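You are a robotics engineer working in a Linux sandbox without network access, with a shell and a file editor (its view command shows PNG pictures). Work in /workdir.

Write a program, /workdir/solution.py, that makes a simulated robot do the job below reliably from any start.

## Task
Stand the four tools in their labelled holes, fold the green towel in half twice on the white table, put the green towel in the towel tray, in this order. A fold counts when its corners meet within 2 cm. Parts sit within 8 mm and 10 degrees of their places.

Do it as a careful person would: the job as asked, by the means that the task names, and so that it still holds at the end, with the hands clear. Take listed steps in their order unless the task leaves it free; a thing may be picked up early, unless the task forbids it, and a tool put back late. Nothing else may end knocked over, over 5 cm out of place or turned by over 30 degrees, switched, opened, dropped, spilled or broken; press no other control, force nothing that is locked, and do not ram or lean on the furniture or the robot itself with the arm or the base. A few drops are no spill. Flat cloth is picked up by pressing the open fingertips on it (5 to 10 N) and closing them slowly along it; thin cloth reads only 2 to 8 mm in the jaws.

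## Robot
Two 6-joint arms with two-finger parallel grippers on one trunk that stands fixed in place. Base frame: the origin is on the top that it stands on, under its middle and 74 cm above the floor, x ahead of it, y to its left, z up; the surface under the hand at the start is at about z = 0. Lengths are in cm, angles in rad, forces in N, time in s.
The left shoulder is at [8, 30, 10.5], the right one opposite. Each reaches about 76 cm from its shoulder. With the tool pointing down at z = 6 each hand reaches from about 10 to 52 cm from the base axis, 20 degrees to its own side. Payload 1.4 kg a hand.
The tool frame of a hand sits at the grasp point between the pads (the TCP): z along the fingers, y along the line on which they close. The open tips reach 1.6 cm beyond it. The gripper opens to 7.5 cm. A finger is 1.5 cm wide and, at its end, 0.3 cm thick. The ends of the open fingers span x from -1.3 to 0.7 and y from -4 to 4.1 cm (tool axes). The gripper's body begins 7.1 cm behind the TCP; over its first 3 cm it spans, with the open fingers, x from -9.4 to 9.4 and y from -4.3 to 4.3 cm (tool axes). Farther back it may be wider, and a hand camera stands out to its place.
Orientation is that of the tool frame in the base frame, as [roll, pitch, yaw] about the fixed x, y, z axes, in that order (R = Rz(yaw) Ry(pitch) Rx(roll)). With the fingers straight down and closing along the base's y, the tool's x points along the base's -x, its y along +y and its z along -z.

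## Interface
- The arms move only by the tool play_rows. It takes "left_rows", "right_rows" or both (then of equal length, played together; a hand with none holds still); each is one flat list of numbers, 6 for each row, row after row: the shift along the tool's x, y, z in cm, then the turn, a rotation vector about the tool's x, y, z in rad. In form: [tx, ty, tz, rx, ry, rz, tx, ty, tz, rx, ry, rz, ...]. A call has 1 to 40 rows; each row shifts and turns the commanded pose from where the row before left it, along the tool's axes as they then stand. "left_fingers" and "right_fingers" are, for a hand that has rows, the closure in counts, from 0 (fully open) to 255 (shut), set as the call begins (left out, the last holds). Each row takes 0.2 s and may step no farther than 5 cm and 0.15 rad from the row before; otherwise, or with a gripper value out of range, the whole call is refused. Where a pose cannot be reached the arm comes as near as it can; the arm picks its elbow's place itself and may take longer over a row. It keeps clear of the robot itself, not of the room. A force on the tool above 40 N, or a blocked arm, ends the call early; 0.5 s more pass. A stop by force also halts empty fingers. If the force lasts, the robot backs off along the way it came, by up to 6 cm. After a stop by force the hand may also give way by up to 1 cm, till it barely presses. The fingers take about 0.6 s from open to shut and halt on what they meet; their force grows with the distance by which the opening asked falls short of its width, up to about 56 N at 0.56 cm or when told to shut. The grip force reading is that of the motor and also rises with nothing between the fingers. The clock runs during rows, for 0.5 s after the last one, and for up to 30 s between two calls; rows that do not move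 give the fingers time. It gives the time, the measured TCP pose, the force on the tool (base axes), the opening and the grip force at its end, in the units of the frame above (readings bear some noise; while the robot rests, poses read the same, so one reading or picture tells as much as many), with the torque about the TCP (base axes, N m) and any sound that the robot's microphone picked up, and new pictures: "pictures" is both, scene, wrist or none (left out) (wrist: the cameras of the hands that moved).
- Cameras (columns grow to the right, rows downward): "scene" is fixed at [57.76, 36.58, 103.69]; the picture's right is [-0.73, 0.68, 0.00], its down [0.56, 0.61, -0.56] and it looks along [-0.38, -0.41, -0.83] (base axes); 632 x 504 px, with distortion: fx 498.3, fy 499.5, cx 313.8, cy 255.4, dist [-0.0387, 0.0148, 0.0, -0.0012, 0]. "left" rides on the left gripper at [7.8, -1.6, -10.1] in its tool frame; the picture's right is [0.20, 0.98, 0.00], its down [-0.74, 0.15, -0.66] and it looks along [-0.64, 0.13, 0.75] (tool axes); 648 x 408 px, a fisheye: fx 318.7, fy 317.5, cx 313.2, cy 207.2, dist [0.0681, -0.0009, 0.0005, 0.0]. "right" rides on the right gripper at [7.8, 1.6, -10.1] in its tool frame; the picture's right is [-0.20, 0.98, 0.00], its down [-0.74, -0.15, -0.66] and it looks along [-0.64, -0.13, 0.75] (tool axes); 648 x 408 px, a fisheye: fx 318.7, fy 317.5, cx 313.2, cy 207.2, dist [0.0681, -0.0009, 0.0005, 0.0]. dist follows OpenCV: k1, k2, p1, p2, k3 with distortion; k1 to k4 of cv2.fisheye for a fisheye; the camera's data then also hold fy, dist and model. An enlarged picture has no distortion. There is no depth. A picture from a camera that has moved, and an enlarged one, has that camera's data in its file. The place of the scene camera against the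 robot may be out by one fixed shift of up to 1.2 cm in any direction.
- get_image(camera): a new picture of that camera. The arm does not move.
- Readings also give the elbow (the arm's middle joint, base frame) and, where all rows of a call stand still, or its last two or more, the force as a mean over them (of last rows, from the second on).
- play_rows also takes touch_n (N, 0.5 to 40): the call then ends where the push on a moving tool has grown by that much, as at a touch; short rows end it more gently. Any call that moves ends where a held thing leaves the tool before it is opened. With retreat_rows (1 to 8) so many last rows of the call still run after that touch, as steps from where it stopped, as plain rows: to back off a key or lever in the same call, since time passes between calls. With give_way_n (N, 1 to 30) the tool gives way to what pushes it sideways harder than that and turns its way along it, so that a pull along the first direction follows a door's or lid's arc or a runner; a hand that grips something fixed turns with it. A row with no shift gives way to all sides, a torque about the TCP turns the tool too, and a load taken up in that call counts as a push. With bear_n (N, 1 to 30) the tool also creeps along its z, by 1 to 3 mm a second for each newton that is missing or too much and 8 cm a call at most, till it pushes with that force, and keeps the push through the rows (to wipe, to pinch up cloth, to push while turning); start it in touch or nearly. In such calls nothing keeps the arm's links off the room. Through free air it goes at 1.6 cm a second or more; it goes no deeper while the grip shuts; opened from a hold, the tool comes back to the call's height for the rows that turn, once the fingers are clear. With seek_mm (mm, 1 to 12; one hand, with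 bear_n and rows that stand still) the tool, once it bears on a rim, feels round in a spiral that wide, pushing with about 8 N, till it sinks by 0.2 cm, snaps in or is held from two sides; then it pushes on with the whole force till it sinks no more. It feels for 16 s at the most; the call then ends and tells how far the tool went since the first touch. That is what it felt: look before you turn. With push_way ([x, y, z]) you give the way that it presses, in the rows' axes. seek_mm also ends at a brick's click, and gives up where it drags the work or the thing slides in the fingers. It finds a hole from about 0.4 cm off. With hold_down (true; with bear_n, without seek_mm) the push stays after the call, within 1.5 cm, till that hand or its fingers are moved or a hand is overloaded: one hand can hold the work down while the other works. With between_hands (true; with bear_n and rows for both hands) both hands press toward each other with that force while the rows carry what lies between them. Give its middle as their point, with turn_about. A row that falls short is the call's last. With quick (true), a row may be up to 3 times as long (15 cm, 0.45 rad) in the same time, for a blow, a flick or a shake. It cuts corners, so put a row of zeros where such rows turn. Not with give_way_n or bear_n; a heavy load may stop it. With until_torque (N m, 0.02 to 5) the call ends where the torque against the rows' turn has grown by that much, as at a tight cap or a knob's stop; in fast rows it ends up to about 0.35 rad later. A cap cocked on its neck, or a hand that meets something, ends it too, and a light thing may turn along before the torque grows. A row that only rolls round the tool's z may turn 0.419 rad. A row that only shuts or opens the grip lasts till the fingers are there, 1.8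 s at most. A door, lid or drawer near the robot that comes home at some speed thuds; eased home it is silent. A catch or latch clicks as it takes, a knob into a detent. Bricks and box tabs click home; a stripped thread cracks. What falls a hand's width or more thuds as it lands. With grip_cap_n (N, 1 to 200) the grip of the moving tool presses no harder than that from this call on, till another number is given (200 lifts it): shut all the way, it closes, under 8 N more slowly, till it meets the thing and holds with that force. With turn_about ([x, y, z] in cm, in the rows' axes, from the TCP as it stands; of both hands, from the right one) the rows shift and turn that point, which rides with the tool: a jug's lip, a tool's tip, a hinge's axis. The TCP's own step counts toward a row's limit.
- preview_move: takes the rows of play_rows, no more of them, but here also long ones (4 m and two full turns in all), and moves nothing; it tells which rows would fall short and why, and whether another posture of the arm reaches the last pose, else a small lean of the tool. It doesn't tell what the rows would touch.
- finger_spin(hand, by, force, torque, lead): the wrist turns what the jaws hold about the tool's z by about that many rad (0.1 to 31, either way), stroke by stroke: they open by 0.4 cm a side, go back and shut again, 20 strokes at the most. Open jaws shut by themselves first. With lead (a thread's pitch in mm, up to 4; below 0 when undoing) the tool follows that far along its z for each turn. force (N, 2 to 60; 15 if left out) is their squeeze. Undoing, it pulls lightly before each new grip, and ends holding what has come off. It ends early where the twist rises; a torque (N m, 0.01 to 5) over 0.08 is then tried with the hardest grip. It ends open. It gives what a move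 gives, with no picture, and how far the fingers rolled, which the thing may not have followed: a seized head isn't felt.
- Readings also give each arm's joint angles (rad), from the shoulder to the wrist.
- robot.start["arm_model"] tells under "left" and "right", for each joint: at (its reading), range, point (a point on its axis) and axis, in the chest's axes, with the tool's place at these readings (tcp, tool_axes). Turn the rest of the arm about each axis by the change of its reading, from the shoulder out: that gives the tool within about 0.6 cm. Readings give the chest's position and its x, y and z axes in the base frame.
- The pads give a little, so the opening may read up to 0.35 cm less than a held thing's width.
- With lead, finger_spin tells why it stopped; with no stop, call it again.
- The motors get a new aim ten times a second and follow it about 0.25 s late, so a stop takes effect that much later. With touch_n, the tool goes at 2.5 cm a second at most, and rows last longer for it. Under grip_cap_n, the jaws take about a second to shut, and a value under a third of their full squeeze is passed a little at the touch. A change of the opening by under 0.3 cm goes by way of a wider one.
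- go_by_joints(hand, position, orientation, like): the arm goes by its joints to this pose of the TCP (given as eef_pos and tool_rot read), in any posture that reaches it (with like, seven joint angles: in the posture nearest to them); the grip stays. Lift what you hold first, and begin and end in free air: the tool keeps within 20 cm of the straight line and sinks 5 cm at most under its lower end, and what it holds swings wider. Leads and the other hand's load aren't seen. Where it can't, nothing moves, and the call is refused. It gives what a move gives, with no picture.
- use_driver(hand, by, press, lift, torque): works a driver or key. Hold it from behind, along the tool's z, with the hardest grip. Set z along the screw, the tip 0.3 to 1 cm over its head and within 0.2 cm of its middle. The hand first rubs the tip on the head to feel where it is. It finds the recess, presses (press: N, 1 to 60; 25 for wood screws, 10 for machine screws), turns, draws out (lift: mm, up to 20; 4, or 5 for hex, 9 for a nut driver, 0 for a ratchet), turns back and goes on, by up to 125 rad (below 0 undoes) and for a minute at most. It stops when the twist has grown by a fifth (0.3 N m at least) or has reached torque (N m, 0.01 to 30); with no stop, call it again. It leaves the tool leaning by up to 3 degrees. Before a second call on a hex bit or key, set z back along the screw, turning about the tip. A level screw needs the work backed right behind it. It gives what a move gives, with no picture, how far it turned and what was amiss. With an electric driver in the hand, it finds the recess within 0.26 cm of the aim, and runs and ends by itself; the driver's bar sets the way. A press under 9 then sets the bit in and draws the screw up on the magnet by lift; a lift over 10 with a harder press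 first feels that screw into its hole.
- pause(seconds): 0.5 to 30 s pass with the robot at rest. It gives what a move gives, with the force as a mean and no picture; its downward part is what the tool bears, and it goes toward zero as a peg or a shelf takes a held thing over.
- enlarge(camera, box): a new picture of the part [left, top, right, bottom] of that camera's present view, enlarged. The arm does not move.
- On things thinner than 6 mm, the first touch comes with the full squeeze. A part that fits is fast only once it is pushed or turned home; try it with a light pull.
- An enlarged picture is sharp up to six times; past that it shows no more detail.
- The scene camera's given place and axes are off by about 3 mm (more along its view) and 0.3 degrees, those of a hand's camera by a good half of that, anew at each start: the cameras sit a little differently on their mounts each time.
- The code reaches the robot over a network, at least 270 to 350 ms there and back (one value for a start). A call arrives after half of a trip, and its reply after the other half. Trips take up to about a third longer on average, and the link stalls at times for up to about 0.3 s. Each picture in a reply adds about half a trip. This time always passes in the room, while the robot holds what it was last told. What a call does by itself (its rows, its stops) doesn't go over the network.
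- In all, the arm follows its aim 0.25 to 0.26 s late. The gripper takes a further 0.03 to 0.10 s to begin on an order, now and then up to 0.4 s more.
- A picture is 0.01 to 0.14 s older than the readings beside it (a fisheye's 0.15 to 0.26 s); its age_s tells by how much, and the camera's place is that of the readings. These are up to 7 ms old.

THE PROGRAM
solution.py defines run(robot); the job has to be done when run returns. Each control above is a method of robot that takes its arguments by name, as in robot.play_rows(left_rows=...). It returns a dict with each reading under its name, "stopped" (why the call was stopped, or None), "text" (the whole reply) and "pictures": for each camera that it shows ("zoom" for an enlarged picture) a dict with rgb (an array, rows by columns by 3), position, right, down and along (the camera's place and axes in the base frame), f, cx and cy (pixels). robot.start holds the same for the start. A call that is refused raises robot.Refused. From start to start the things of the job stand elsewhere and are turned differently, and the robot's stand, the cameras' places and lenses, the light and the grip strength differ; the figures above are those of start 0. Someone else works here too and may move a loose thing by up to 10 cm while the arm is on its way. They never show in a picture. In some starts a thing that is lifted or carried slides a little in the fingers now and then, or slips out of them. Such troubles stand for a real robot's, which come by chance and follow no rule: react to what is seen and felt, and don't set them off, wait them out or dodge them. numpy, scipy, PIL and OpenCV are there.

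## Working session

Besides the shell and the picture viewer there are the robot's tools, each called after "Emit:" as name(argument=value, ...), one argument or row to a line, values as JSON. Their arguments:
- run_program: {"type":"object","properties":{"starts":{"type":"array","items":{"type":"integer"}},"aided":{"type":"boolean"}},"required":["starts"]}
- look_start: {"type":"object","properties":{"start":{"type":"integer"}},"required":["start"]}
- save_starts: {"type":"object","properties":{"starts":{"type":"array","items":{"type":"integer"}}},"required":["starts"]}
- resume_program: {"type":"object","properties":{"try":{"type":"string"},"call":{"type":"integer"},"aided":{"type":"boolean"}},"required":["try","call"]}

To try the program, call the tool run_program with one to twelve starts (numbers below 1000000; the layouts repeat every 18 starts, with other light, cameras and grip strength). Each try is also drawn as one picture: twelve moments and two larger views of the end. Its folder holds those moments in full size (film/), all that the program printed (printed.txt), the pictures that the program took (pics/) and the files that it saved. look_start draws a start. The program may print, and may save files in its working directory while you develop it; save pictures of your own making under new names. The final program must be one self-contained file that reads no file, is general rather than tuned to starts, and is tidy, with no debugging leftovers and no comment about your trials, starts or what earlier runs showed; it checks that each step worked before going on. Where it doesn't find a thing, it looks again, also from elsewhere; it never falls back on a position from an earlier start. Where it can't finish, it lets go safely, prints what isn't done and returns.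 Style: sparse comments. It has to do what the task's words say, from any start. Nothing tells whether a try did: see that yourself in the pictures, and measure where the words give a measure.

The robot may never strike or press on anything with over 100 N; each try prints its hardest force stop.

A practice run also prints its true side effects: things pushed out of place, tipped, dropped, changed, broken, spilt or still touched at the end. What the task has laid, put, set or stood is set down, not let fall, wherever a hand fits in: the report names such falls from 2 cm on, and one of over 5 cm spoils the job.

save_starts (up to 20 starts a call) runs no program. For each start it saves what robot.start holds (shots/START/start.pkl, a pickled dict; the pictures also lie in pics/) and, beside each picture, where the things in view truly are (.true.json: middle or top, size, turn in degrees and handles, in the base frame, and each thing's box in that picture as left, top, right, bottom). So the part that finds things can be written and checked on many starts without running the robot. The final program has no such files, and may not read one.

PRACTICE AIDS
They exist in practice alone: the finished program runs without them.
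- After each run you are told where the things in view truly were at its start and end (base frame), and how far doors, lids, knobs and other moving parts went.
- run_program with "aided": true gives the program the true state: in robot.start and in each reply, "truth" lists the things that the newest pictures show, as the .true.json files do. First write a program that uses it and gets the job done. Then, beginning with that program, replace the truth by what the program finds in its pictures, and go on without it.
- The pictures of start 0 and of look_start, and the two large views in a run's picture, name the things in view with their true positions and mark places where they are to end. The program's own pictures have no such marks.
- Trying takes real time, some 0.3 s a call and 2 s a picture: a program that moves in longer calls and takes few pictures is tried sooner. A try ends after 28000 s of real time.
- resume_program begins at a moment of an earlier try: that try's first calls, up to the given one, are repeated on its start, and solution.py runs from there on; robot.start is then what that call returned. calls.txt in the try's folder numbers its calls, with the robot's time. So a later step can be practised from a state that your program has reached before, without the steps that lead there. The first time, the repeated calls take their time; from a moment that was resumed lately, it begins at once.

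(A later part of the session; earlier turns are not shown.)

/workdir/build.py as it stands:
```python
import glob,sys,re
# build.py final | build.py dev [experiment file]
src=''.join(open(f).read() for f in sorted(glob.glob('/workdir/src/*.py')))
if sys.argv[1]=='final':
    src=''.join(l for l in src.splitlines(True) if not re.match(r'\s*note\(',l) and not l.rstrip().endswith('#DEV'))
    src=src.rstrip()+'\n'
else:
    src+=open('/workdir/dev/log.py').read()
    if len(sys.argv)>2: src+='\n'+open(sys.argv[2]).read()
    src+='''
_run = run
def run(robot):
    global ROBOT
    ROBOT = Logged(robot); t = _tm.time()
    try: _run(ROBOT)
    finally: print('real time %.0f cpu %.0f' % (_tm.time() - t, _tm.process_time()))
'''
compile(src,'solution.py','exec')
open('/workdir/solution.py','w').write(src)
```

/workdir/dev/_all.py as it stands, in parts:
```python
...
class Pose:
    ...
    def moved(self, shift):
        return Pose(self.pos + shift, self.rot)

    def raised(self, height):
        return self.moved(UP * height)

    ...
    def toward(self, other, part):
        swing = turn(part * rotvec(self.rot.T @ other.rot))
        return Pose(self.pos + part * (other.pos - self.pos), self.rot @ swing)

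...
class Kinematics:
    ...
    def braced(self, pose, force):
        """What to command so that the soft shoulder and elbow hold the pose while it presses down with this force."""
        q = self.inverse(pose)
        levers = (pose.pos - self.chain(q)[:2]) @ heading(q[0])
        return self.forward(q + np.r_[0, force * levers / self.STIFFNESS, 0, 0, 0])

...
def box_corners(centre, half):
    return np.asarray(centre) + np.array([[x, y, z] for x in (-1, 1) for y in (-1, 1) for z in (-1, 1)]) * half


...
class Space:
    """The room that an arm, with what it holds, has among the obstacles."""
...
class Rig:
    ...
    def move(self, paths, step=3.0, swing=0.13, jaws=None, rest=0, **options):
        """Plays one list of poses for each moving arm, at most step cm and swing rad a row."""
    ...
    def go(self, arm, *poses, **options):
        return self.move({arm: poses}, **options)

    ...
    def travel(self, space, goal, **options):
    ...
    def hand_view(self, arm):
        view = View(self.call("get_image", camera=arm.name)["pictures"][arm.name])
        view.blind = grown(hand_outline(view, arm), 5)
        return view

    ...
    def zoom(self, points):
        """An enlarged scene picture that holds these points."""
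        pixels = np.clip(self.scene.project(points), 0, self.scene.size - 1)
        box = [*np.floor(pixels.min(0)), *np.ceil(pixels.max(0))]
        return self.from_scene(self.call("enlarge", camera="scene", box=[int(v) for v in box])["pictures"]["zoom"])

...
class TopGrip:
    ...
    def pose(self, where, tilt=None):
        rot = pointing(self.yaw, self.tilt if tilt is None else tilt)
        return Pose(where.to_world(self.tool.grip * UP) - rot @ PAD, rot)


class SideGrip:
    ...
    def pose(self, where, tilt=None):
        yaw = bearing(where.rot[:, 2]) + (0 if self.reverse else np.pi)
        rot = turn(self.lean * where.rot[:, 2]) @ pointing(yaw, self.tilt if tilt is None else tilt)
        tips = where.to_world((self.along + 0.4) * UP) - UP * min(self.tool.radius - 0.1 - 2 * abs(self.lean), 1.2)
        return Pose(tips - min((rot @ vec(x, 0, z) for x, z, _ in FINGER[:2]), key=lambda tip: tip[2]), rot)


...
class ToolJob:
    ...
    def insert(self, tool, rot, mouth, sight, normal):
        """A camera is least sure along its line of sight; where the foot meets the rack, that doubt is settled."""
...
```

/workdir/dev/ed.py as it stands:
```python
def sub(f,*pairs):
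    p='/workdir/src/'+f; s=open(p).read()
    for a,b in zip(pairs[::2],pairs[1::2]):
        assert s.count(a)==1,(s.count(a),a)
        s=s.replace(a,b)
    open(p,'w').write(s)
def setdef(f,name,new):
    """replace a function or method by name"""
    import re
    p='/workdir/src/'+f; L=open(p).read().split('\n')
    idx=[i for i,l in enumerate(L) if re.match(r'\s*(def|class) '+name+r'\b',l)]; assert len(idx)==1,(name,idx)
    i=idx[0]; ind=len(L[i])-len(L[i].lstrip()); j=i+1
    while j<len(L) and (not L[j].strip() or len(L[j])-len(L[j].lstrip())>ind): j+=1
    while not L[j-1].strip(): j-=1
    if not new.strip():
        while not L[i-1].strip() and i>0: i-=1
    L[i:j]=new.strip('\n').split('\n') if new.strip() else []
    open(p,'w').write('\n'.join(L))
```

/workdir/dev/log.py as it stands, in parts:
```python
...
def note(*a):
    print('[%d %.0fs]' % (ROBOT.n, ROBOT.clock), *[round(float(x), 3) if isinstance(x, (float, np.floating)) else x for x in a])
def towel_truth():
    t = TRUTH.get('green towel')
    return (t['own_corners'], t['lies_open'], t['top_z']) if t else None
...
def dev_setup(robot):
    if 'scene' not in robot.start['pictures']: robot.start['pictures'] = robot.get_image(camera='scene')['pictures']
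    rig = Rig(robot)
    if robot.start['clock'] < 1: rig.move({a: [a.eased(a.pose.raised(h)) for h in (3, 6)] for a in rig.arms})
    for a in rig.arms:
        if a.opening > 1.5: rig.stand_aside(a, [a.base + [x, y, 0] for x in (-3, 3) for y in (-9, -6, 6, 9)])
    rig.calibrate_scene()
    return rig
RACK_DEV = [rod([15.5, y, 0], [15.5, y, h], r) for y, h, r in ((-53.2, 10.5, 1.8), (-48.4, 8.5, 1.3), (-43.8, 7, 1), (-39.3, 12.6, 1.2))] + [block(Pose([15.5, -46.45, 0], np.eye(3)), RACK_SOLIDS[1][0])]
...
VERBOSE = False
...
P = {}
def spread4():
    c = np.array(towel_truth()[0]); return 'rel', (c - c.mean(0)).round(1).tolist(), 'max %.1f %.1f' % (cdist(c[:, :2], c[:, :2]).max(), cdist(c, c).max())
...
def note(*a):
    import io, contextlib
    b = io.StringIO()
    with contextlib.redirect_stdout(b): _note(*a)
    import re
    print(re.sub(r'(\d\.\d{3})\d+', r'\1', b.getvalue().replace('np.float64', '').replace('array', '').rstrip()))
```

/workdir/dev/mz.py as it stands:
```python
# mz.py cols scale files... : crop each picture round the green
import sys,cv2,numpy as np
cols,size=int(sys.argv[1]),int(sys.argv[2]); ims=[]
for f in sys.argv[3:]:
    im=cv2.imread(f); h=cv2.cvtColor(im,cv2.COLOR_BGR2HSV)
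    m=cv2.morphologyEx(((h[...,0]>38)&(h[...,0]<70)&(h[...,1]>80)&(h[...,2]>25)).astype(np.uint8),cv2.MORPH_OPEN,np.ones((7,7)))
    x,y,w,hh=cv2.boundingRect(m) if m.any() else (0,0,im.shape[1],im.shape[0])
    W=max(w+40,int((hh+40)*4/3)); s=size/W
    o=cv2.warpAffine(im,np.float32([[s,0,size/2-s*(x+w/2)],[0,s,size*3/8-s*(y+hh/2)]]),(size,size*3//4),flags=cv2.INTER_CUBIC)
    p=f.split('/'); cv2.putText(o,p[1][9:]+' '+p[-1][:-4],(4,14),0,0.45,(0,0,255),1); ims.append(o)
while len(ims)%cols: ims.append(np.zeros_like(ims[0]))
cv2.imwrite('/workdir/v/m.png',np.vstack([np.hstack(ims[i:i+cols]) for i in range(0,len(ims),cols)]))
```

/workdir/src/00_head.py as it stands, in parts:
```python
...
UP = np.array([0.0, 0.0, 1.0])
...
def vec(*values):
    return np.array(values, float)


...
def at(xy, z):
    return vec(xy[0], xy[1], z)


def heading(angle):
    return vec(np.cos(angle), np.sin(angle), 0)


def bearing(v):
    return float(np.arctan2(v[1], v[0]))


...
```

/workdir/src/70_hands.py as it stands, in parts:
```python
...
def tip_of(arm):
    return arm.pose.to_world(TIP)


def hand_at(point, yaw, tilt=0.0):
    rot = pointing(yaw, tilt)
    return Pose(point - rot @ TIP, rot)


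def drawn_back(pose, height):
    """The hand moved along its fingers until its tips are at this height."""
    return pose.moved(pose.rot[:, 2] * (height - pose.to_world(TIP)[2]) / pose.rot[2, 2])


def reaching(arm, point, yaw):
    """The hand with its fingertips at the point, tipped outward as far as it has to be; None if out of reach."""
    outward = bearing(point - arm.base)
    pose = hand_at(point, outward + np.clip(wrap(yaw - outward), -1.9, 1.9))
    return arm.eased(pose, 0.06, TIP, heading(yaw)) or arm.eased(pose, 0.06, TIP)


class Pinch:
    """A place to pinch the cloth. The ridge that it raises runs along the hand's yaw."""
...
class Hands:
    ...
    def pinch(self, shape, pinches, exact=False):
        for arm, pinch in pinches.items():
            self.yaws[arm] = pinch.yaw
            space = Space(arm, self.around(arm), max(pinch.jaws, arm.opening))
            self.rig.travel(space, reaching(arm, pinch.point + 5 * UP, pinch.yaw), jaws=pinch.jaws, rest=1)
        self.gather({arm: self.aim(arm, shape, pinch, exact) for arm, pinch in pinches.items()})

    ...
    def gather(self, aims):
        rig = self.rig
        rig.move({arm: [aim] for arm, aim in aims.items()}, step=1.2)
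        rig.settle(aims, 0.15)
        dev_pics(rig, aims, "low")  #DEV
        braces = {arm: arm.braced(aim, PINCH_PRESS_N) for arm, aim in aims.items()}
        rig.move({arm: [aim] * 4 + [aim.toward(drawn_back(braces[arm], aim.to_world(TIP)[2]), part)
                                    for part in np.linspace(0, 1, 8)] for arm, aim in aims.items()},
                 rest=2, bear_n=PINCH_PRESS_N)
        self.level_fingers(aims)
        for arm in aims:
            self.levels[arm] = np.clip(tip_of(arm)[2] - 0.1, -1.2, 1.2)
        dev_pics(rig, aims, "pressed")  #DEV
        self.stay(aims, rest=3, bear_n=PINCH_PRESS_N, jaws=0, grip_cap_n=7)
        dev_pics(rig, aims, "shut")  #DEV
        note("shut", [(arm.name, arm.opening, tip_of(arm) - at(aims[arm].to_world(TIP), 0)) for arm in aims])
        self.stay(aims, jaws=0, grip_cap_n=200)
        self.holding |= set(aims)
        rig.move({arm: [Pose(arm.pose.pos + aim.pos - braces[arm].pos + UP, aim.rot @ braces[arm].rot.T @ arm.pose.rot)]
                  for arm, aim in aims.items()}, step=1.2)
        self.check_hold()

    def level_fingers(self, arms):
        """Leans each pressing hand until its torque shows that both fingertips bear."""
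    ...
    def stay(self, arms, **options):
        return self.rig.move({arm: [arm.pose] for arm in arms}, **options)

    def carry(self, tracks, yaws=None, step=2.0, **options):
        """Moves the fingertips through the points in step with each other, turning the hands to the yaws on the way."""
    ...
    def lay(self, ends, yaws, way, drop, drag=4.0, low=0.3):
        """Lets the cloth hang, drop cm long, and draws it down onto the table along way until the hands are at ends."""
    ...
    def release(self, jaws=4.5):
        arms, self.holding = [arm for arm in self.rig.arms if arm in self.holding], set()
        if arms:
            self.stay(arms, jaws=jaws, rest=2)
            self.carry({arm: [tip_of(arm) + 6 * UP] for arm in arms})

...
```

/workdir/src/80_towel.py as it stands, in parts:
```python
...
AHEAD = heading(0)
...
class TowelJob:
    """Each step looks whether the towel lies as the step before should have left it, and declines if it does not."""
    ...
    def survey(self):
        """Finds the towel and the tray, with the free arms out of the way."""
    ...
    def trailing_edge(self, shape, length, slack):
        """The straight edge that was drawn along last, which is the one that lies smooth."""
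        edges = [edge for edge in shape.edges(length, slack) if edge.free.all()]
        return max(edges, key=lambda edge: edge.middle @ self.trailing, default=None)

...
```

View /workdir/v/m.png

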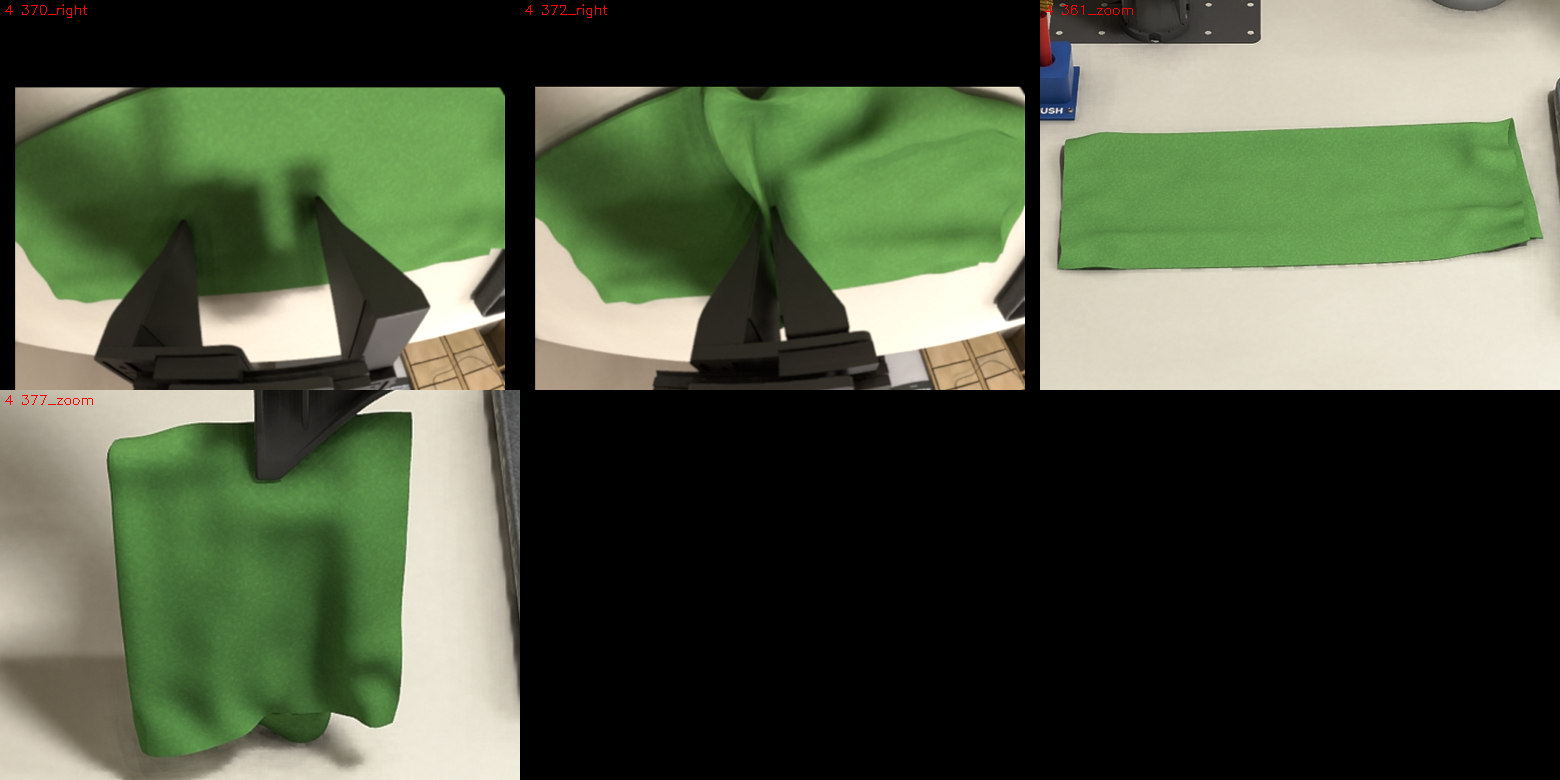

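```bash
cd /workdir && python3 - <<'E'
import sys; sys.path.insert(0,'/workdir/dev')
from ed import *
sub('70_hands.py','        self.stay(aims, jaws=0, grip_cap_n=200)\n','        self.stay(aims, jaws=0, grip_cap_n=P.get("cap", 200))\n        note("gripped", [arm.opening for arm in aims])\n')
E
cat > dev/e19.py <<'E'
COLLECT = False; VERBOSE = True; STOP_AT = 3
P.update(cap=7)
def run(robot):
    rig = dev_setup(robot); R = rig.right
    job = TowelJob(rig, RACK_DEV); job.trailing = AHEAD; H = job.hands
    shape = job.survey(); edge = job.trailing_edge(shape, 39, 2)
    H.pinch(shape, {R: Pinch(edge.middle + 7.2 * edge.inward, bearing(-edge.inward), 7.4)}, exact=True)
    for z in (5, 10, 15, 21, 21.1):
        H.carry({R: [at(tip_of(R), z)]}, rest=3); note(z, R.opening, towel_truth()[0]); rig.zoom(box_corners([29, -17, z / 2], [9, 18 - z / 2, z / 2 + 3]))
    H.lay({R: vec(29, 2, 0)}, None, heading(np.pi / 2), 15.5, low=1.0)
    H.release(2.0); job.survey(); note(*spread4())
E
python3 build.py dev dev/e19.py
```

```text
(no output)
```

Emit:
resume_program(
  try="032_start4",
  call=306,
  aided=true,
)

```text
start 4: the program crashed; ended at 703 s after 7 calls; force stops 0; side effects: none; picture: runs/034_start4/film.png
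truly, at the start (base frame, cm): plate cleaner bottle middle [26.1, -28.1, 5.8], turned 116.0 degrees; bed glue tube middle [33.8, -38.1, 4.6], turned 105.0 degrees; nozzle needle tube middle [26.3, -47.2, 3.7], turned 93.0 degrees; nozzle brush middle [32.8, -53.0, 1.0], turned -110.0 degrees; green towel middle [26.6, -9.2, 1.6], its own corners [[21.3, -13.7, 0.1], [30.3, -19.5, 1.0], [28.5, 3.7, 0.1], [23.9, 1.1, 0.1]], 24% lying open; white table top [15.5, -14.0, 0.0], turned -90.0 degrees; tray top [30.0, 16.4, 0.4], turned 87.0 degrees; red motor plug middle [35.3, 43.8, 0.6], turned -180.0 degrees; towel tray middle [30.0, 16.4, 1.3], turned 87.0 degrees; blue motor plug middle [40.0, 48.8, 0.6], turned -180.0 degrees; green motor plug middle [25.9, 44.8, 0.6], turned -180.0 degrees; yellow motor plug middle [30.6, 49.8, 0.6], turned -180.0 degrees
truly, at the end (base frame, cm): plate cleaner bottle middle [15.6, -53.2, 6.2], turned 45.0 degrees; bed glue tube middle [15.5, -48.3, 5.0], turned 55.0 degrees; nozzle needle tube middle [15.6, -43.8, 4.1], turned 63.0 degrees; nozzle brush middle [15.4, -39.3, 6.9], turned -17.0 degrees; green towel middle [29.0, -17.2, 0.3], its own corners [[36.9, -36.9, 0.1], [36.2, -36.0, 0.1], [33.7, 3.2, 0.1], [34.5, 2.0, 0.7]], 50% lying open; white table top [15.5, -14.0, 0.0], turned -90.0 degrees; tray top [30.0, 16.4, 0.4], turned 87.0 degrees; towel tray middle [30.0, 16.4, 1.3], turned 87.0 degrees; green motor plug middle [25.9, 44.8, 0.6], turned -180.0 degrees; red motor plug middle [35.3, 43.8, 0.6], turned -180.0 degrees; yellow motor plug middle [30.6, 49.8, 0.6], turned -180.0 degrees; blue motor plug middle [40.0, 48.8, 0.6], turned -180.0 degrees
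[3 692s] scene shift [ 0.32 -0.03  0.32] [True, True]
[4 692s] tray [29.9 16.   0. ] 177.617 0.732
[7 702s] match [0. 0.] 1.0
[7 702s] error right [ 0.64 -0.68 -0.  ] [-2.39  4.73 -2.2 ] 0.989
real time 13 cpu 2
Traceback (most recent call last):
  File "solution.py", line 1824, in run
    try: _run(ROBOT)
         ~~~~^^^^^^^
  File "solution.py", line 1814, in run
    H.pinch(shape, {R: Pinch(edge.middle + 7.2 * edge.inward, bearing(-edge.inward), 7.4)}, exact=True)
    ~~~~~~~^^^^^^^^^^^^^^^^^^^^^^^^^^^^^^^^^^^^^^^^^^^^^^^^^^^^^^^^^^^^^^^^^^^^^^^^^^^^^^^^^^^^^^^^^^^^
  File "solution.py", line 1399, in pinch
    self.gather({arm: self.aim(arm, shape, pinch, exact) for arm, pinch in pinches.items()})
                      ~~~~~~~~^^^^^^^^^^^^^^^^^^^^^^^^^^
  File "solution.py", line 1413, in aim
    raise Failed(f"the {arm.name} hand cannot reach the towel")
<run_path>.Failed: the right hand cannot reach the towel
```

```bash
cd /workdir; python3 dev/mz.py 4 390 $(ls runs/034_start4/pics/*zoom.png | sort -V | tail -7)
```

```text
(no output)
```

View /workdir/v/m.png

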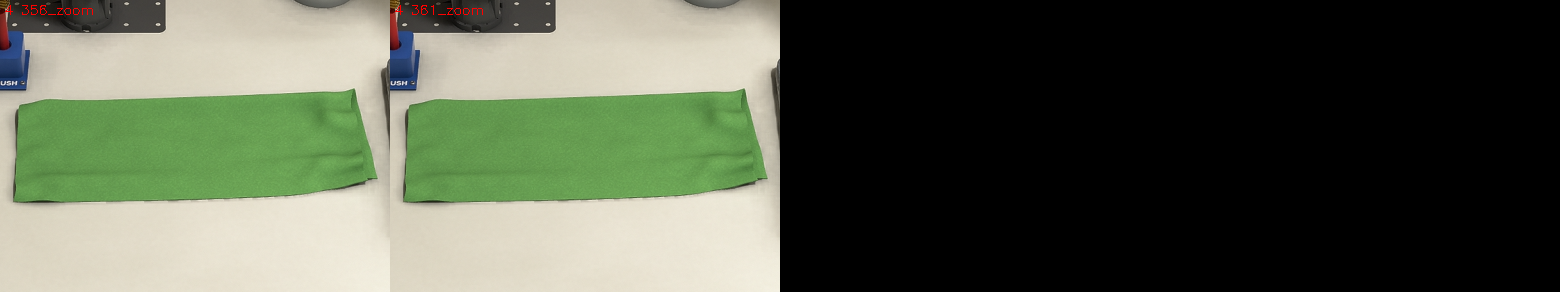

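```bash
cd /workdir && sed -i 's/{R: Pinch(edge.middle + 7.2 \* edge.inward, bearing(-edge.inward), 7.4)}/{R: H.either_way(R, Pinch(edge.middle + 7.4 * edge.inward, bearing(-edge.inward), 7.4))}/' dev/e19.py && python3 build.py dev dev/e19.py; cat > dev/last.sh <<'E'
#!/bin/bash
# last.sh cols size n [pattern] : montage of the last n pictures of the newest run
d=$(ls -d /workdir/runs/* | tail -1); cd /workdir
python3 dev/mz.py $1 $2 $(ls ${d#/workdir/}/pics/*${4:-zoom}.png | sort -V | tail -$3)
E
chmod +x dev/last.sh
```

```text
(no output)
```

Emit:
resume_program(
  try="032_start4",
  call=306,
  aided=true,
)

```text
start 4: the program ran to its end; ended at 750 s after 36 calls; force stops 0; side effects: none; picture: runs/035_start4/film.png
truly, at the start (base frame, cm): plate cleaner bottle middle [26.1, -28.1, 5.8], turned 116.0 degrees; bed glue tube middle [33.8, -38.1, 4.6], turned 105.0 degrees; nozzle needle tube middle [26.3, -47.2, 3.7], turned 93.0 degrees; nozzle brush middle [32.8, -53.0, 1.0], turned -110.0 degrees; green towel middle [26.6, -9.2, 1.6], its own corners [[21.3, -13.7, 0.1], [30.3, -19.5, 1.0], [28.5, 3.7, 0.1], [23.9, 1.1, 0.1]], 24% lying open; white table top [15.5, -14.0, 0.0], turned -90.0 degrees; tray top [30.0, 16.4, 0.4], turned 87.0 degrees; red motor plug middle [35.3, 43.8, 0.6], turned -180.0 degrees; towel tray middle [30.0, 16.4, 1.3], turned 87.0 degrees; blue motor plug middle [40.0, 48.8, 0.6], turned -180.0 degrees; green motor plug middle [25.9, 44.8, 0.6], turned -180.0 degrees; yellow motor plug middle [30.6, 49.8, 0.6], turned -180.0 degrees
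truly, at the end (base frame, cm): plate cleaner bottle middle [15.6, -53.2, 6.2], turned 45.0 degrees; bed glue tube middle [15.5, -48.3, 5.0], turned 55.0 degrees; nozzle needle tube middle [15.6, -43.8, 4.1], turned 63.0 degrees; nozzle brush middle [15.4, -39.3, 6.9], turned -17.0 degrees; green towel middle [29.4, -5.6, 1.0], its own corners [[36.9, -14.6, 1.0], [35.6, -14.4, 0.7], [35.8, -13.4, 0.2], [37.5, -12.5, 0.1]], 25% lying open; white table top [15.5, -14.0, 0.0], turned -90.0 degrees; tray top [30.0, 16.4, 0.4], turned 87.0 degrees; towel tray middle [30.0, 16.4, 1.3], turned 87.0 degrees; green motor plug middle [25.9, 44.8, 0.6], turned -180.0 degrees; red motor plug middle [35.3, 43.8, 0.6], turned -180.0 degrees; yellow motor plug middle [30.6, 49.8, 0.6], turned -180.0 degrees
[3 692s] scene shift [ 0.32 -0.03  0.32] [True, True]
[4 692s] tray [29.9 16.   0. ] 177.617 0.732
[7 699s] match [0. 0.] 1.0
[7 699s] error right [-0.83  0.28 -0.54] [-2.34 -6.82 -4.  ] 0.805
[12 708s]   share right 1.005 0.664 9.32
[13 709s]   share right -0.79 1.867 9.53
[14 711s]   share right -0.241 1.695 8.74
[15 717s] shut [('right', 0.32, ([-0.13, -0.27,  0.11]))]
[16 718s] gripped [0.32]
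[18 721s] 5 0.35 [[37.1, -32.3, 0.1], [36.5, -31.9, 0.1], [34.1, 0.3, 0.5], [35.5, -2.6, 0.3]]
[20 724s] 10 0.35 [[37.3, -27.8, 0.1], [36.6, -27.4, 0.1], [34.8, -3.3, 0.5], [36.0, -6.4, 0.2]]
[22 727s] 15 0.35 [[37.2, -21.1, 0.1], [35.9, -20.1, 0.1], [35.3, -9.3, 0.6], [36.1, -12.3, 0.2]]
[24 729s] 21 0.35 [[37.1, -21.0, 5.3], [36.8, -19.2, 5.3], [36.4, -15.1, 1.7], [37.3, -15.5, 5.5]]
[26 732s] 21.1 0.35 [[37.4, -20.7, 5.6], [37.0, -18.9, 5.6], [36.8, -14.8, 2.1], [37.7, -15.3, 5.9]]
[28 734s] hanging [(0.35, ([ 29.07, -17.46,  17.7 ]))] ([[36.1, -22.1, 1.9], [34.9, -21.6, 1.9], [35.0, -15.2, 0.5], [35.3, -17.1, 1.8]], 0.08, 21.2)
[35 748s] tray [30. 16.  0.] 178.19 0.628
[36 748s] rel [[0.4, -0.9, 0.5], [-0.9, -0.7, 0.2], [-0.7, 0.3, -0.3], [1.0, 1.2, -0.4]] max 2.7 2.8
real time 96 cpu 4
```

```bash
cd /workdir; dev/last.sh 4 390 7
```

```text
(no output)
```

View /workdir/v/m.png

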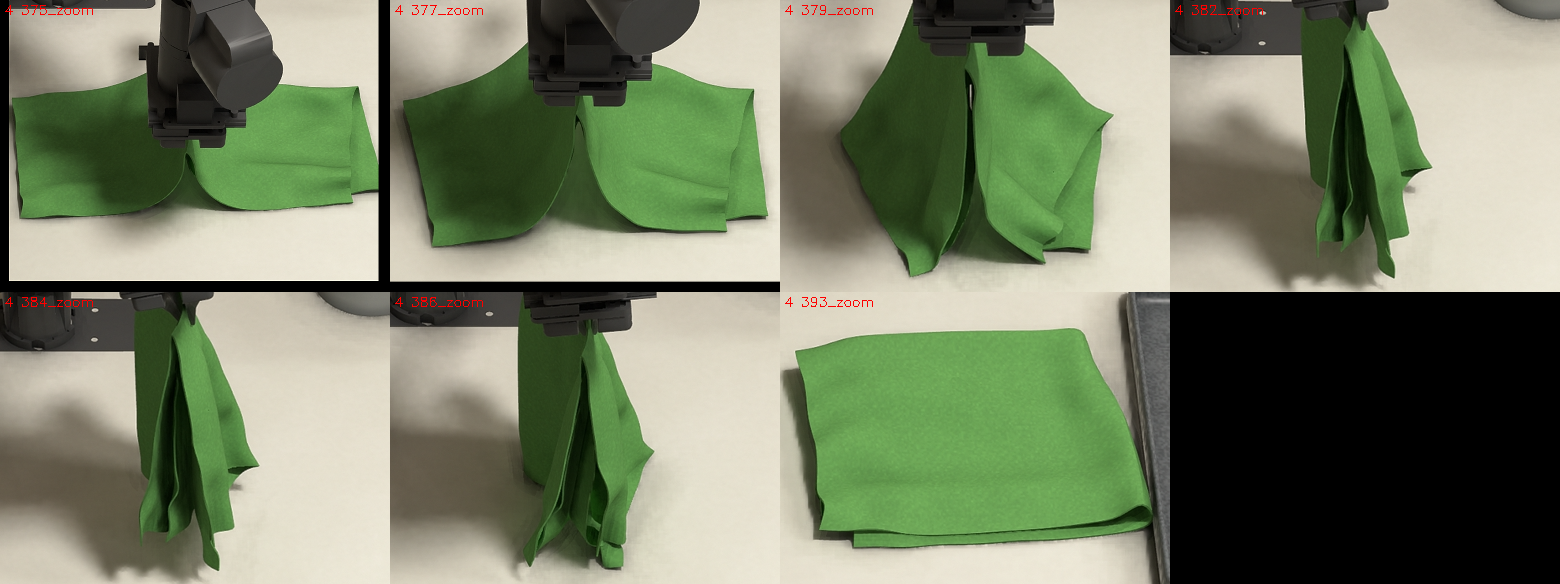

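```bash
cd /workdir; cat > dev/e20.py <<'E'
def rel():
    c = np.array(towel_truth()[0]); return 'y', c[:, 1], 'R', (c[0] - c[1])[:2], 'L', (c[3] - c[2])[:2]
def run(robot):
    rig = dev_setup(robot); R = rig.right
    job = TowelJob(rig, RACK_DEV); H = job.hands
    p = Pinch(vec(30.5, -17.2, 0), 0.13, 7.4); H.yaws[R] = p.yaw
    rig.travel(Space(R, RACK_DEV), reaching(R, p.point + 5 * UP, p.yaw), jaws=7.4)
    aim = hand_at(p.point + 1.2 * UP, p.yaw); rig.go(R, aim, step=1.2)
    br = R.braced(aim, 8)
    rig.move({R: [aim] * 4 + [aim.toward(drawn_back(br, 1.2), part) for part in np.linspace(0, 1, 8)]}, rest=2, bear_n=8)
    H.level_fingers([R]); note('start', *rel())
    for F, cap, w in ((8, 200, 1.0), (8, 12, 0), (14, 200, 1.0), (4, 200, 1.0)):
        H.stay([R], rest=6, bear_n=F); f = R.force[2]
        H.stay([R], rest=1, bear_n=F, jaws=w, grip_cap_n=cap); note('close', F, cap, f, R.opening, *rel())
        H.stay([R], rest=3, bear_n=F, jaws=7.4, grip_cap_n=200); note('  open', *rel())
    for F, d, step in ((8, 3, 0.3), (8, -3, 1.5), (4, 3, 0.3)):
        H.stay([R], rest=6, bear_n=F)
        rig.go(R, R.pose.moved(vec(0, d, 0)), step=step, bear_n=F); note('drag', F, d, step, tip_of(R), *rel())
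    rig.go(R, R.pose.raised(8)); job.survey()
E
python3 build.py dev dev/e20.py
```

```text
(no output)
```

Emit:
resume_program(
  try="032_start4",
  call=306,
  aided=true,
)

```text
start 4: the program ran to its end; ended at 756 s after 29 calls; force stops 0; side effects: none; picture: runs/036_start4/film.png
truly, at the start (base frame, cm): plate cleaner bottle middle [26.1, -28.1, 5.8], turned 116.0 degrees; bed glue tube middle [33.8, -38.1, 4.6], turned 105.0 degrees; nozzle needle tube middle [26.3, -47.2, 3.7], turned 93.0 degrees; nozzle brush middle [32.8, -53.0, 1.0], turned -110.0 degrees; green towel middle [26.6, -9.2, 1.6], its own corners [[21.3, -13.7, 0.1], [30.3, -19.5, 1.0], [28.5, 3.7, 0.1], [23.9, 1.1, 0.1]], 24% lying open; white table top [15.5, -14.0, 0.0], turned -90.0 degrees; tray top [30.0, 16.4, 0.4], turned 87.0 degrees; red motor plug middle [35.3, 43.8, 0.6], turned -180.0 degrees; towel tray middle [30.0, 16.4, 1.3], turned 87.0 degrees; blue motor plug middle [40.0, 48.8, 0.6], turned -180.0 degrees; green motor plug middle [25.9, 44.8, 0.6], turned -180.0 degrees; yellow motor plug middle [30.6, 49.8, 0.6], turned -180.0 degrees
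truly, at the end (base frame, cm): plate cleaner bottle middle [15.6, -53.2, 6.2], turned 45.0 degrees; bed glue tube middle [15.5, -48.3, 5.0], turned 55.0 degrees; nozzle needle tube middle [15.6, -43.8, 4.1], turned 63.0 degrees; nozzle brush middle [15.4, -39.3, 6.9], turned -17.0 degrees; green towel middle [28.5, -15.0, 0.4], its own corners [[36.4, -33.6, 0.1], [35.7, -33.3, 0.1], [33.1, 5.4, 0.7], [36.2, 2.1, 0.4]], 49% lying open; white table top [15.5, -14.0, 0.0], turned -90.0 degrees; tray top [30.0, 16.4, 0.4], turned 87.0 degrees; towel tray middle [30.0, 16.4, 1.3], turned 87.0 degrees; green motor plug middle [25.9, 44.8, 0.6], turned -180.0 degrees; red motor plug middle [35.3, 43.8, 0.6], turned -180.0 degrees; yellow motor plug middle [30.6, 49.8, 0.6], turned -180.0 degrees; blue motor plug middle [40.0, 48.8, 0.6], turned -180.0 degrees
[3 692s] scene shift [ 0.32 -0.03  0.32] [True, True]
[7 703s] start y [-36.9 -36.    3.2   2. ] R [ 0.7 -0.9] L [ 0.8 -1.2]
[9 708s] close 8 200 9.38 1.02 y [-33.6 -33.3   0.8  -1.6] R [ 0.6 -0.3] L [ 1.  -2.4]
[10 710s]   open y [-34.6 -34.1   3.9   1.6] R [ 0.7 -0.5] L [ 1.1 -2.3]
[12 719s] close 8 12 9.43 0.35 y [-32.2 -31.5   2.6  -1.1] R [ 0.8 -0.7] L [ 1.6 -3.7]
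[13 721s]   open y [-35.9 -35.1   3.   -0.4] R [ 0.7 -0.8] L [ 1.5 -3.4]
   ! 15 stopped in row 2 (right hand): the held thing left the tool; the commanded pose is now the measured one ['stopped in row 2 (right hand): the held thing left the tool; the commanded pose is now the measured one']
[15 726s] close 14 200 13.53 0.99 y [-33.2 -33.1   0.4  -3.5] R [ 0.7 -0.1] L [ 1.8 -3.9]
[16 728s]   open y [-35.6 -35.4   2.2  -0.8] R [ 0.7 -0.2] L [ 2.3 -3. ]
[18 733s] close 4 200 6.82 0.87 y [-33.2 -33.    0.9  -3.1] R [ 0.7 -0.2] L [ 2.4 -4. ]
[19 735s]   open y [-35.  -34.7   2.7  -0.9] R [ 0.7 -0.3] L [ 2.9 -3.6]
[21 740s] drag 8 3 0.3 [ 29.12 -15.08   0.2 ] y [-33.7 -33.4   4.9   1.3] R [ 0.7 -0.3] L [ 3.2 -3.6]
[23 744s] drag 8 -3 1.5 [ 29.41 -16.59   0.24] y [-34.5 -34.2   4.7   1.4] R [ 0.7 -0.3] L [ 2.9 -3.3]
[25 749s] drag 4 3 0.3 [ 29.17 -14.89   0.23] y [-33.6 -33.3   5.4   2.1] R [ 0.7 -0.3] L [ 3.1 -3.3]
[28 753s] tray [29.9 16.   0. ] 177.044 0.648
real time 173 cpu 2
```

```bash
cd /workdir; cat > dev/e21.py <<'E'
def rel():
    c = np.array(towel_truth()[0]); return 'y', c[:, 1], 'R', (c[0] - c[1]), 'L', (c[3] - c[2])
def run(robot):
    rig = dev_setup(robot); R = rig.right
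    job = TowelJob(rig, RACK_DEV); H = job.hands
    F = 18
    p = Pinch(vec(30.0, -17.2, 0), 0.13, 7.4); H.yaws[R] = p.yaw
    rig.travel(Space(R, RACK_DEV), reaching(R, p.point + 5 * UP, p.yaw), jaws=7.4)
    aim = hand_at(p.point + 1.2 * UP, p.yaw); rig.go(R, aim, step=1.2)
    br = R.braced(aim, F)
    rig.move({R: [aim] * 2 + [aim.toward(drawn_back(br, 1.2), part) for part in np.linspace(0, 1, 8)]}, rest=4, bear_n=F)
    globals()['PINCH_PRESS_N'] = F
    H.level_fingers([R]); note('start', R.force, *rel())
    for w in (6.4, 5.4, 4.4, 3.4, 2.4, 1.4, 0):
        H.stay([R], rest=0, bear_n=F, jaws=w, grip_cap_n=20); note('close', R.force[2], R.opening, tip_of(R), *rel())
        if w in (5.4, 3.4, 1.4, 0): rig.hand_view(R)
    H.stay([R], jaws=0, grip_cap_n=7)
    rig.go(R, Pose(R.pose.pos + aim.pos - br.pos + UP, aim.rot @ br.rot.T @ R.pose.rot), step=1.2); note('unload', *rel())
    for z in (8, 21):
        H.carry({R: [at(tip_of(R), z)]}, rest=3); note(z, R.opening, *rel()); rig.zoom(box_corners([29, -17, z / 2], [9, 18 - z / 2, z / 2 + 3]))
E
python3 build.py dev dev/e21.py
```

```text
(no output)
```

Emit:
resume_program(
  try="032_start4",
  call=306,
  aided=true,
)

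```text
start 4: the program ran to its end; ended at 729 s after 25 calls; force stops 0; side effects: tw towel is still touched; picture: runs/037_start4/film.png
truly, at the start (base frame, cm): plate cleaner bottle middle [26.1, -28.1, 5.8], turned 116.0 degrees; bed glue tube middle [33.8, -38.1, 4.6], turned 105.0 degrees; nozzle needle tube middle [26.3, -47.2, 3.7], turned 93.0 degrees; nozzle brush middle [32.8, -53.0, 1.0], turned -110.0 degrees; green towel middle [26.6, -9.2, 1.6], its own corners [[21.3, -13.7, 0.1], [30.3, -19.5, 1.0], [28.5, 3.7, 0.1], [23.9, 1.1, 0.1]], 24% lying open; white table top [15.5, -14.0, 0.0], turned -90.0 degrees; tray top [30.0, 16.4, 0.4], turned 87.0 degrees; red motor plug middle [35.3, 43.8, 0.6], turned -180.0 degrees; towel tray middle [30.0, 16.4, 1.3], turned 87.0 degrees; blue motor plug middle [40.0, 48.8, 0.6], turned -180.0 degrees; green motor plug middle [25.9, 44.8, 0.6], turned -180.0 degrees; yellow motor plug middle [30.6, 49.8, 0.6], turned -180.0 degrees
truly, at the end (base frame, cm): plate cleaner bottle middle [15.6, -53.2, 6.2], turned 45.0 degrees; bed glue tube middle [15.5, -48.3, 5.0], turned 55.0 degrees; nozzle needle tube middle [15.6, -43.8, 4.1], turned 63.0 degrees; nozzle brush middle [15.4, -39.3, 6.9], turned -17.0 degrees; green towel middle [32.0, -16.3, 13.2], its own corners [[40.5, -17.8, 5.9], [39.4, -17.4, 5.7], [40.1, -14.9, 4.0], [39.2, -12.3, 6.5]], 8% lying open; white table top [15.5, -14.0, 0.0], turned -90.0 degrees; tray top [30.0, 16.4, 0.4], turned 87.0 degrees; towel tray middle [30.0, 16.4, 1.3], turned 87.0 degrees; green motor plug middle [25.9, 44.8, 0.6], turned -180.0 degrees; red motor plug middle [35.3, 43.8, 0.6], turned -180.0 degrees; yellow motor plug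 middle [30.6, 49.8, 0.6], turned -180.0 degrees; blue motor plug middle [40.0, 48.8, 0.6], turned -180.0 degrees
[3 692s] scene shift [ 0.32 -0.03  0.32] [True, True]
[8 704s] start [ 2.26 -0.44 18.66] y [-36.9 -36.    3.2   2. ] R [ 0.7 -0.9  0. ] L [ 0.8 -1.2  0.6]
[9 706s] close 19.3 6.45 [ 29.71 -17.08   0.05] y [-36.5 -35.6   2.8   1.5] R [ 0.6 -0.9  0. ] L [ 0.7 -1.3  0.6]
   ! 10 stopped in row 1 (right hand): the held thing left the tool; the commanded pose is now the measured one ['stopped in row 1 (right hand): the held thing left the tool; the commanded pose is now the measured one']
[10 708s] close 0.5 5.36 [ 29.51 -17.1    0.29] y [-35.8 -34.9   2.1   0.8] R [ 0.6 -0.9  0. ] L [ 0.7 -1.3  0.6]
[12 711s] close 14.4 4.35 [ 29.58 -16.98   0.09] y [-35.2 -34.3   1.6   0.4] R [ 0.6 -0.9  0. ] L [ 0.7 -1.2  0.6]
[13 713s] close 17.7 3.35 [ 29.57 -17.03   0.05] y [-34.6 -33.7   0.9  -0.4] R [ 0.6 -0.9  0. ] L [ 0.7 -1.3  0.5]
[15 715s] close 18.7 2.47 [ 29.57 -17.08   0.07] y [-34.2 -33.3   0.7  -0.7] R [ 0.6 -0.9  0. ] L [ 0.7 -1.4  0.5]
[16 717s] close 18.5 1.5 [ 29.55 -17.16   0.04] y [-33.4 -33.    0.6  -1. ] R [ 0.6 -0.4  0. ] L [ 0.8 -1.6  0.5]
[18 719s] close 18.3 0.29 [ 29.44 -17.02   0.06] y [-32.9 -32.6   0.6  -1.2] R [ 0.6 -0.3  0. ] L [ 0.8 -1.8  0.2]
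[21 723s] unload y [-33.  -32.7   1.3  -0.4] R [ 0.7 -0.3  0. ] L [ 0.9 -1.7  0.4]
[22 725s] 8 0.35 y [-28.6 -28.4  -1.   -3. ] R [ 0.9 -0.2  0. ] L [ 1.2 -2.   0.3]
[24 728s] 21 0.35 y [-18.4 -17.9 -15.7 -12.6] R [ 1.2 -0.5  0.2] L [-0.8  3.1  2.6]
real time 113 cpu 1
```

```bash
cd /workdir; cat > dev/e22.py <<'E'
P.update(cap=12)
def C(): return np.array(towel_truth()[0])
def run(robot):
    rig = dev_setup(robot); L, R = rig.arms
    job = TowelJob(rig, RACK_DEV); H = job.hands
    s = job.survey()
    def pic(): rig.zoom(box_corners([28, -10, 6], [12, 18, 8]))
    H.pinch(s, {R: Pinch(vec(33.3, 1.0, 0), 1.63, 3.2), L: Pinch(vec(20.9, 1.0, 0), -1.51, 3.2)})
    rig.hand_view(R); note(C())
    def go(way, **k): H.carry({L: [vec(21.3 + x, y, z) for x, y, z in way], R: [vec(32.6 + x, y + 0.2, z) for x, y, z in way]}, **k)
    go([(0, 1, 6), (0, 0, 17)], rest=2); pic(); note(L.opening, R.opening, C())
    go([(0, -6, 14), (0.4, -12, 8), (0.6, -15, 4)], rest=1); rig.hand_view(R); rig.hand_view(L); note(C())
    y = C()[:2, 1].mean() + 1.6
    go([(0.8, y, 2.0), (0.8, y, 1.0)], step=0.6, rest=1); rig.hand_view(R); pic(); note(tip_of(R), C())
    H.release(3.2); rig.hand_view(R)
    job.survey(); note(C(), *spread4())
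E
python3 build.py dev dev/e22.py
```

```text
(no output)
```

Emit:
resume_program(
  try="032_start4",
  call=306,
  aided=true,
)

```text
start 4: the program crashed; ended at 702 s after 6 calls; force stops 0; side effects: none; picture: runs/038_start4/film.png
truly, at the start (base frame, cm): plate cleaner bottle middle [26.1, -28.1, 5.8], turned 116.0 degrees; bed glue tube middle [33.8, -38.1, 4.6], turned 105.0 degrees; nozzle needle tube middle [26.3, -47.2, 3.7], turned 93.0 degrees; nozzle brush middle [32.8, -53.0, 1.0], turned -110.0 degrees; green towel middle [26.6, -9.2, 1.6], its own corners [[21.3, -13.7, 0.1], [30.3, -19.5, 1.0], [28.5, 3.7, 0.1], [23.9, 1.1, 0.1]], 24% lying open; white table top [15.5, -14.0, 0.0], turned -90.0 degrees; tray top [30.0, 16.4, 0.4], turned 87.0 degrees; red motor plug middle [35.3, 43.8, 0.6], turned -180.0 degrees; towel tray middle [30.0, 16.4, 1.3], turned 87.0 degrees; blue motor plug middle [40.0, 48.8, 0.6], turned -180.0 degrees; green motor plug middle [25.9, 44.8, 0.6], turned -180.0 degrees; yellow motor plug middle [30.6, 49.8, 0.6], turned -180.0 degrees
truly, at the end (base frame, cm): plate cleaner bottle middle [15.6, -53.2, 6.2], turned 45.0 degrees; bed glue tube middle [15.5, -48.3, 5.0], turned 55.0 degrees; nozzle needle tube middle [15.6, -43.8, 4.1], turned 63.0 degrees; nozzle brush middle [15.4, -39.3, 6.9], turned -17.0 degrees; green towel middle [29.0, -17.2, 0.3], its own corners [[36.9, -36.9, 0.1], [36.2, -36.0, 0.1], [33.7, 3.2, 0.1], [34.5, 2.0, 0.7]], 50% lying open; white table top [15.5, -14.0, 0.0], turned -90.0 degrees; tray top [30.0, 16.4, 0.4], turned 87.0 degrees; towel tray middle [30.0, 16.4, 1.3], turned 87.0 degrees; green motor plug middle [25.9, 44.8, 0.6], turned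 -180.0 degrees; red motor plug middle [35.3, 43.8, 0.6], turned -180.0 degrees; yellow motor plug middle [30.6, 49.8, 0.6], turned -180.0 degrees
[3 692s] scene shift [ 0.32 -0.03  0.32] [True, True]
[4 692s] tray [29.9 16.   0. ] 177.617 0.732
[6 701s] route 7 0 4 -6.792
real time 22 cpu 2
Traceback (most recent call last):
  File "solution.py", line 1829, in run
    try: _run(ROBOT)
         ~~~~^^^^^^^
  File "solution.py", line 1815, in run
    H.pinch(s, {R: Pinch(vec(33.3, 1.0, 0), 1.63, 3.2), L: Pinch(vec(20.9, 1.0, 0), -1.51, 3.2)})
    ~~~~~~~^^^^^^^^^^^^^^^^^^^^^^^^^^^^^^^^^^^^^^^^^^^^^^^^^^^^^^^^^^^^^^^^^^^^^^^^^^^^^^^^^^^^^^
  File "solution.py", line 1398, in pinch
    self.rig.travel(space, reaching(arm, pinch.point + 5 * UP, pinch.yaw), jaws=pinch.jaws, rest=1)
    ~~~~~~~~~~~~~~~^^^^^^^^^^^^^^^^^^^^^^^^^^^^^^^^^^^^^^^^^^^^^^^^^^^^^^^^^^^^^^^^^^^^^^^^^^^^^^^^
  File "solution.py", line 581, in travel
    reply = self.go(space.arm, *space.route(goal), **options)
                                ~~~~~~~~~~~^^^^^^
  File "solution.py", line 513, in route
    raise Failed(f"no clear way for the {arm.name} hand")
<run_path>.Failed: no clear way for the left hand
```

```bash
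cd /workdir; dev/last.sh 4 390 8 '[tm]'
```

```text
(no output)
```

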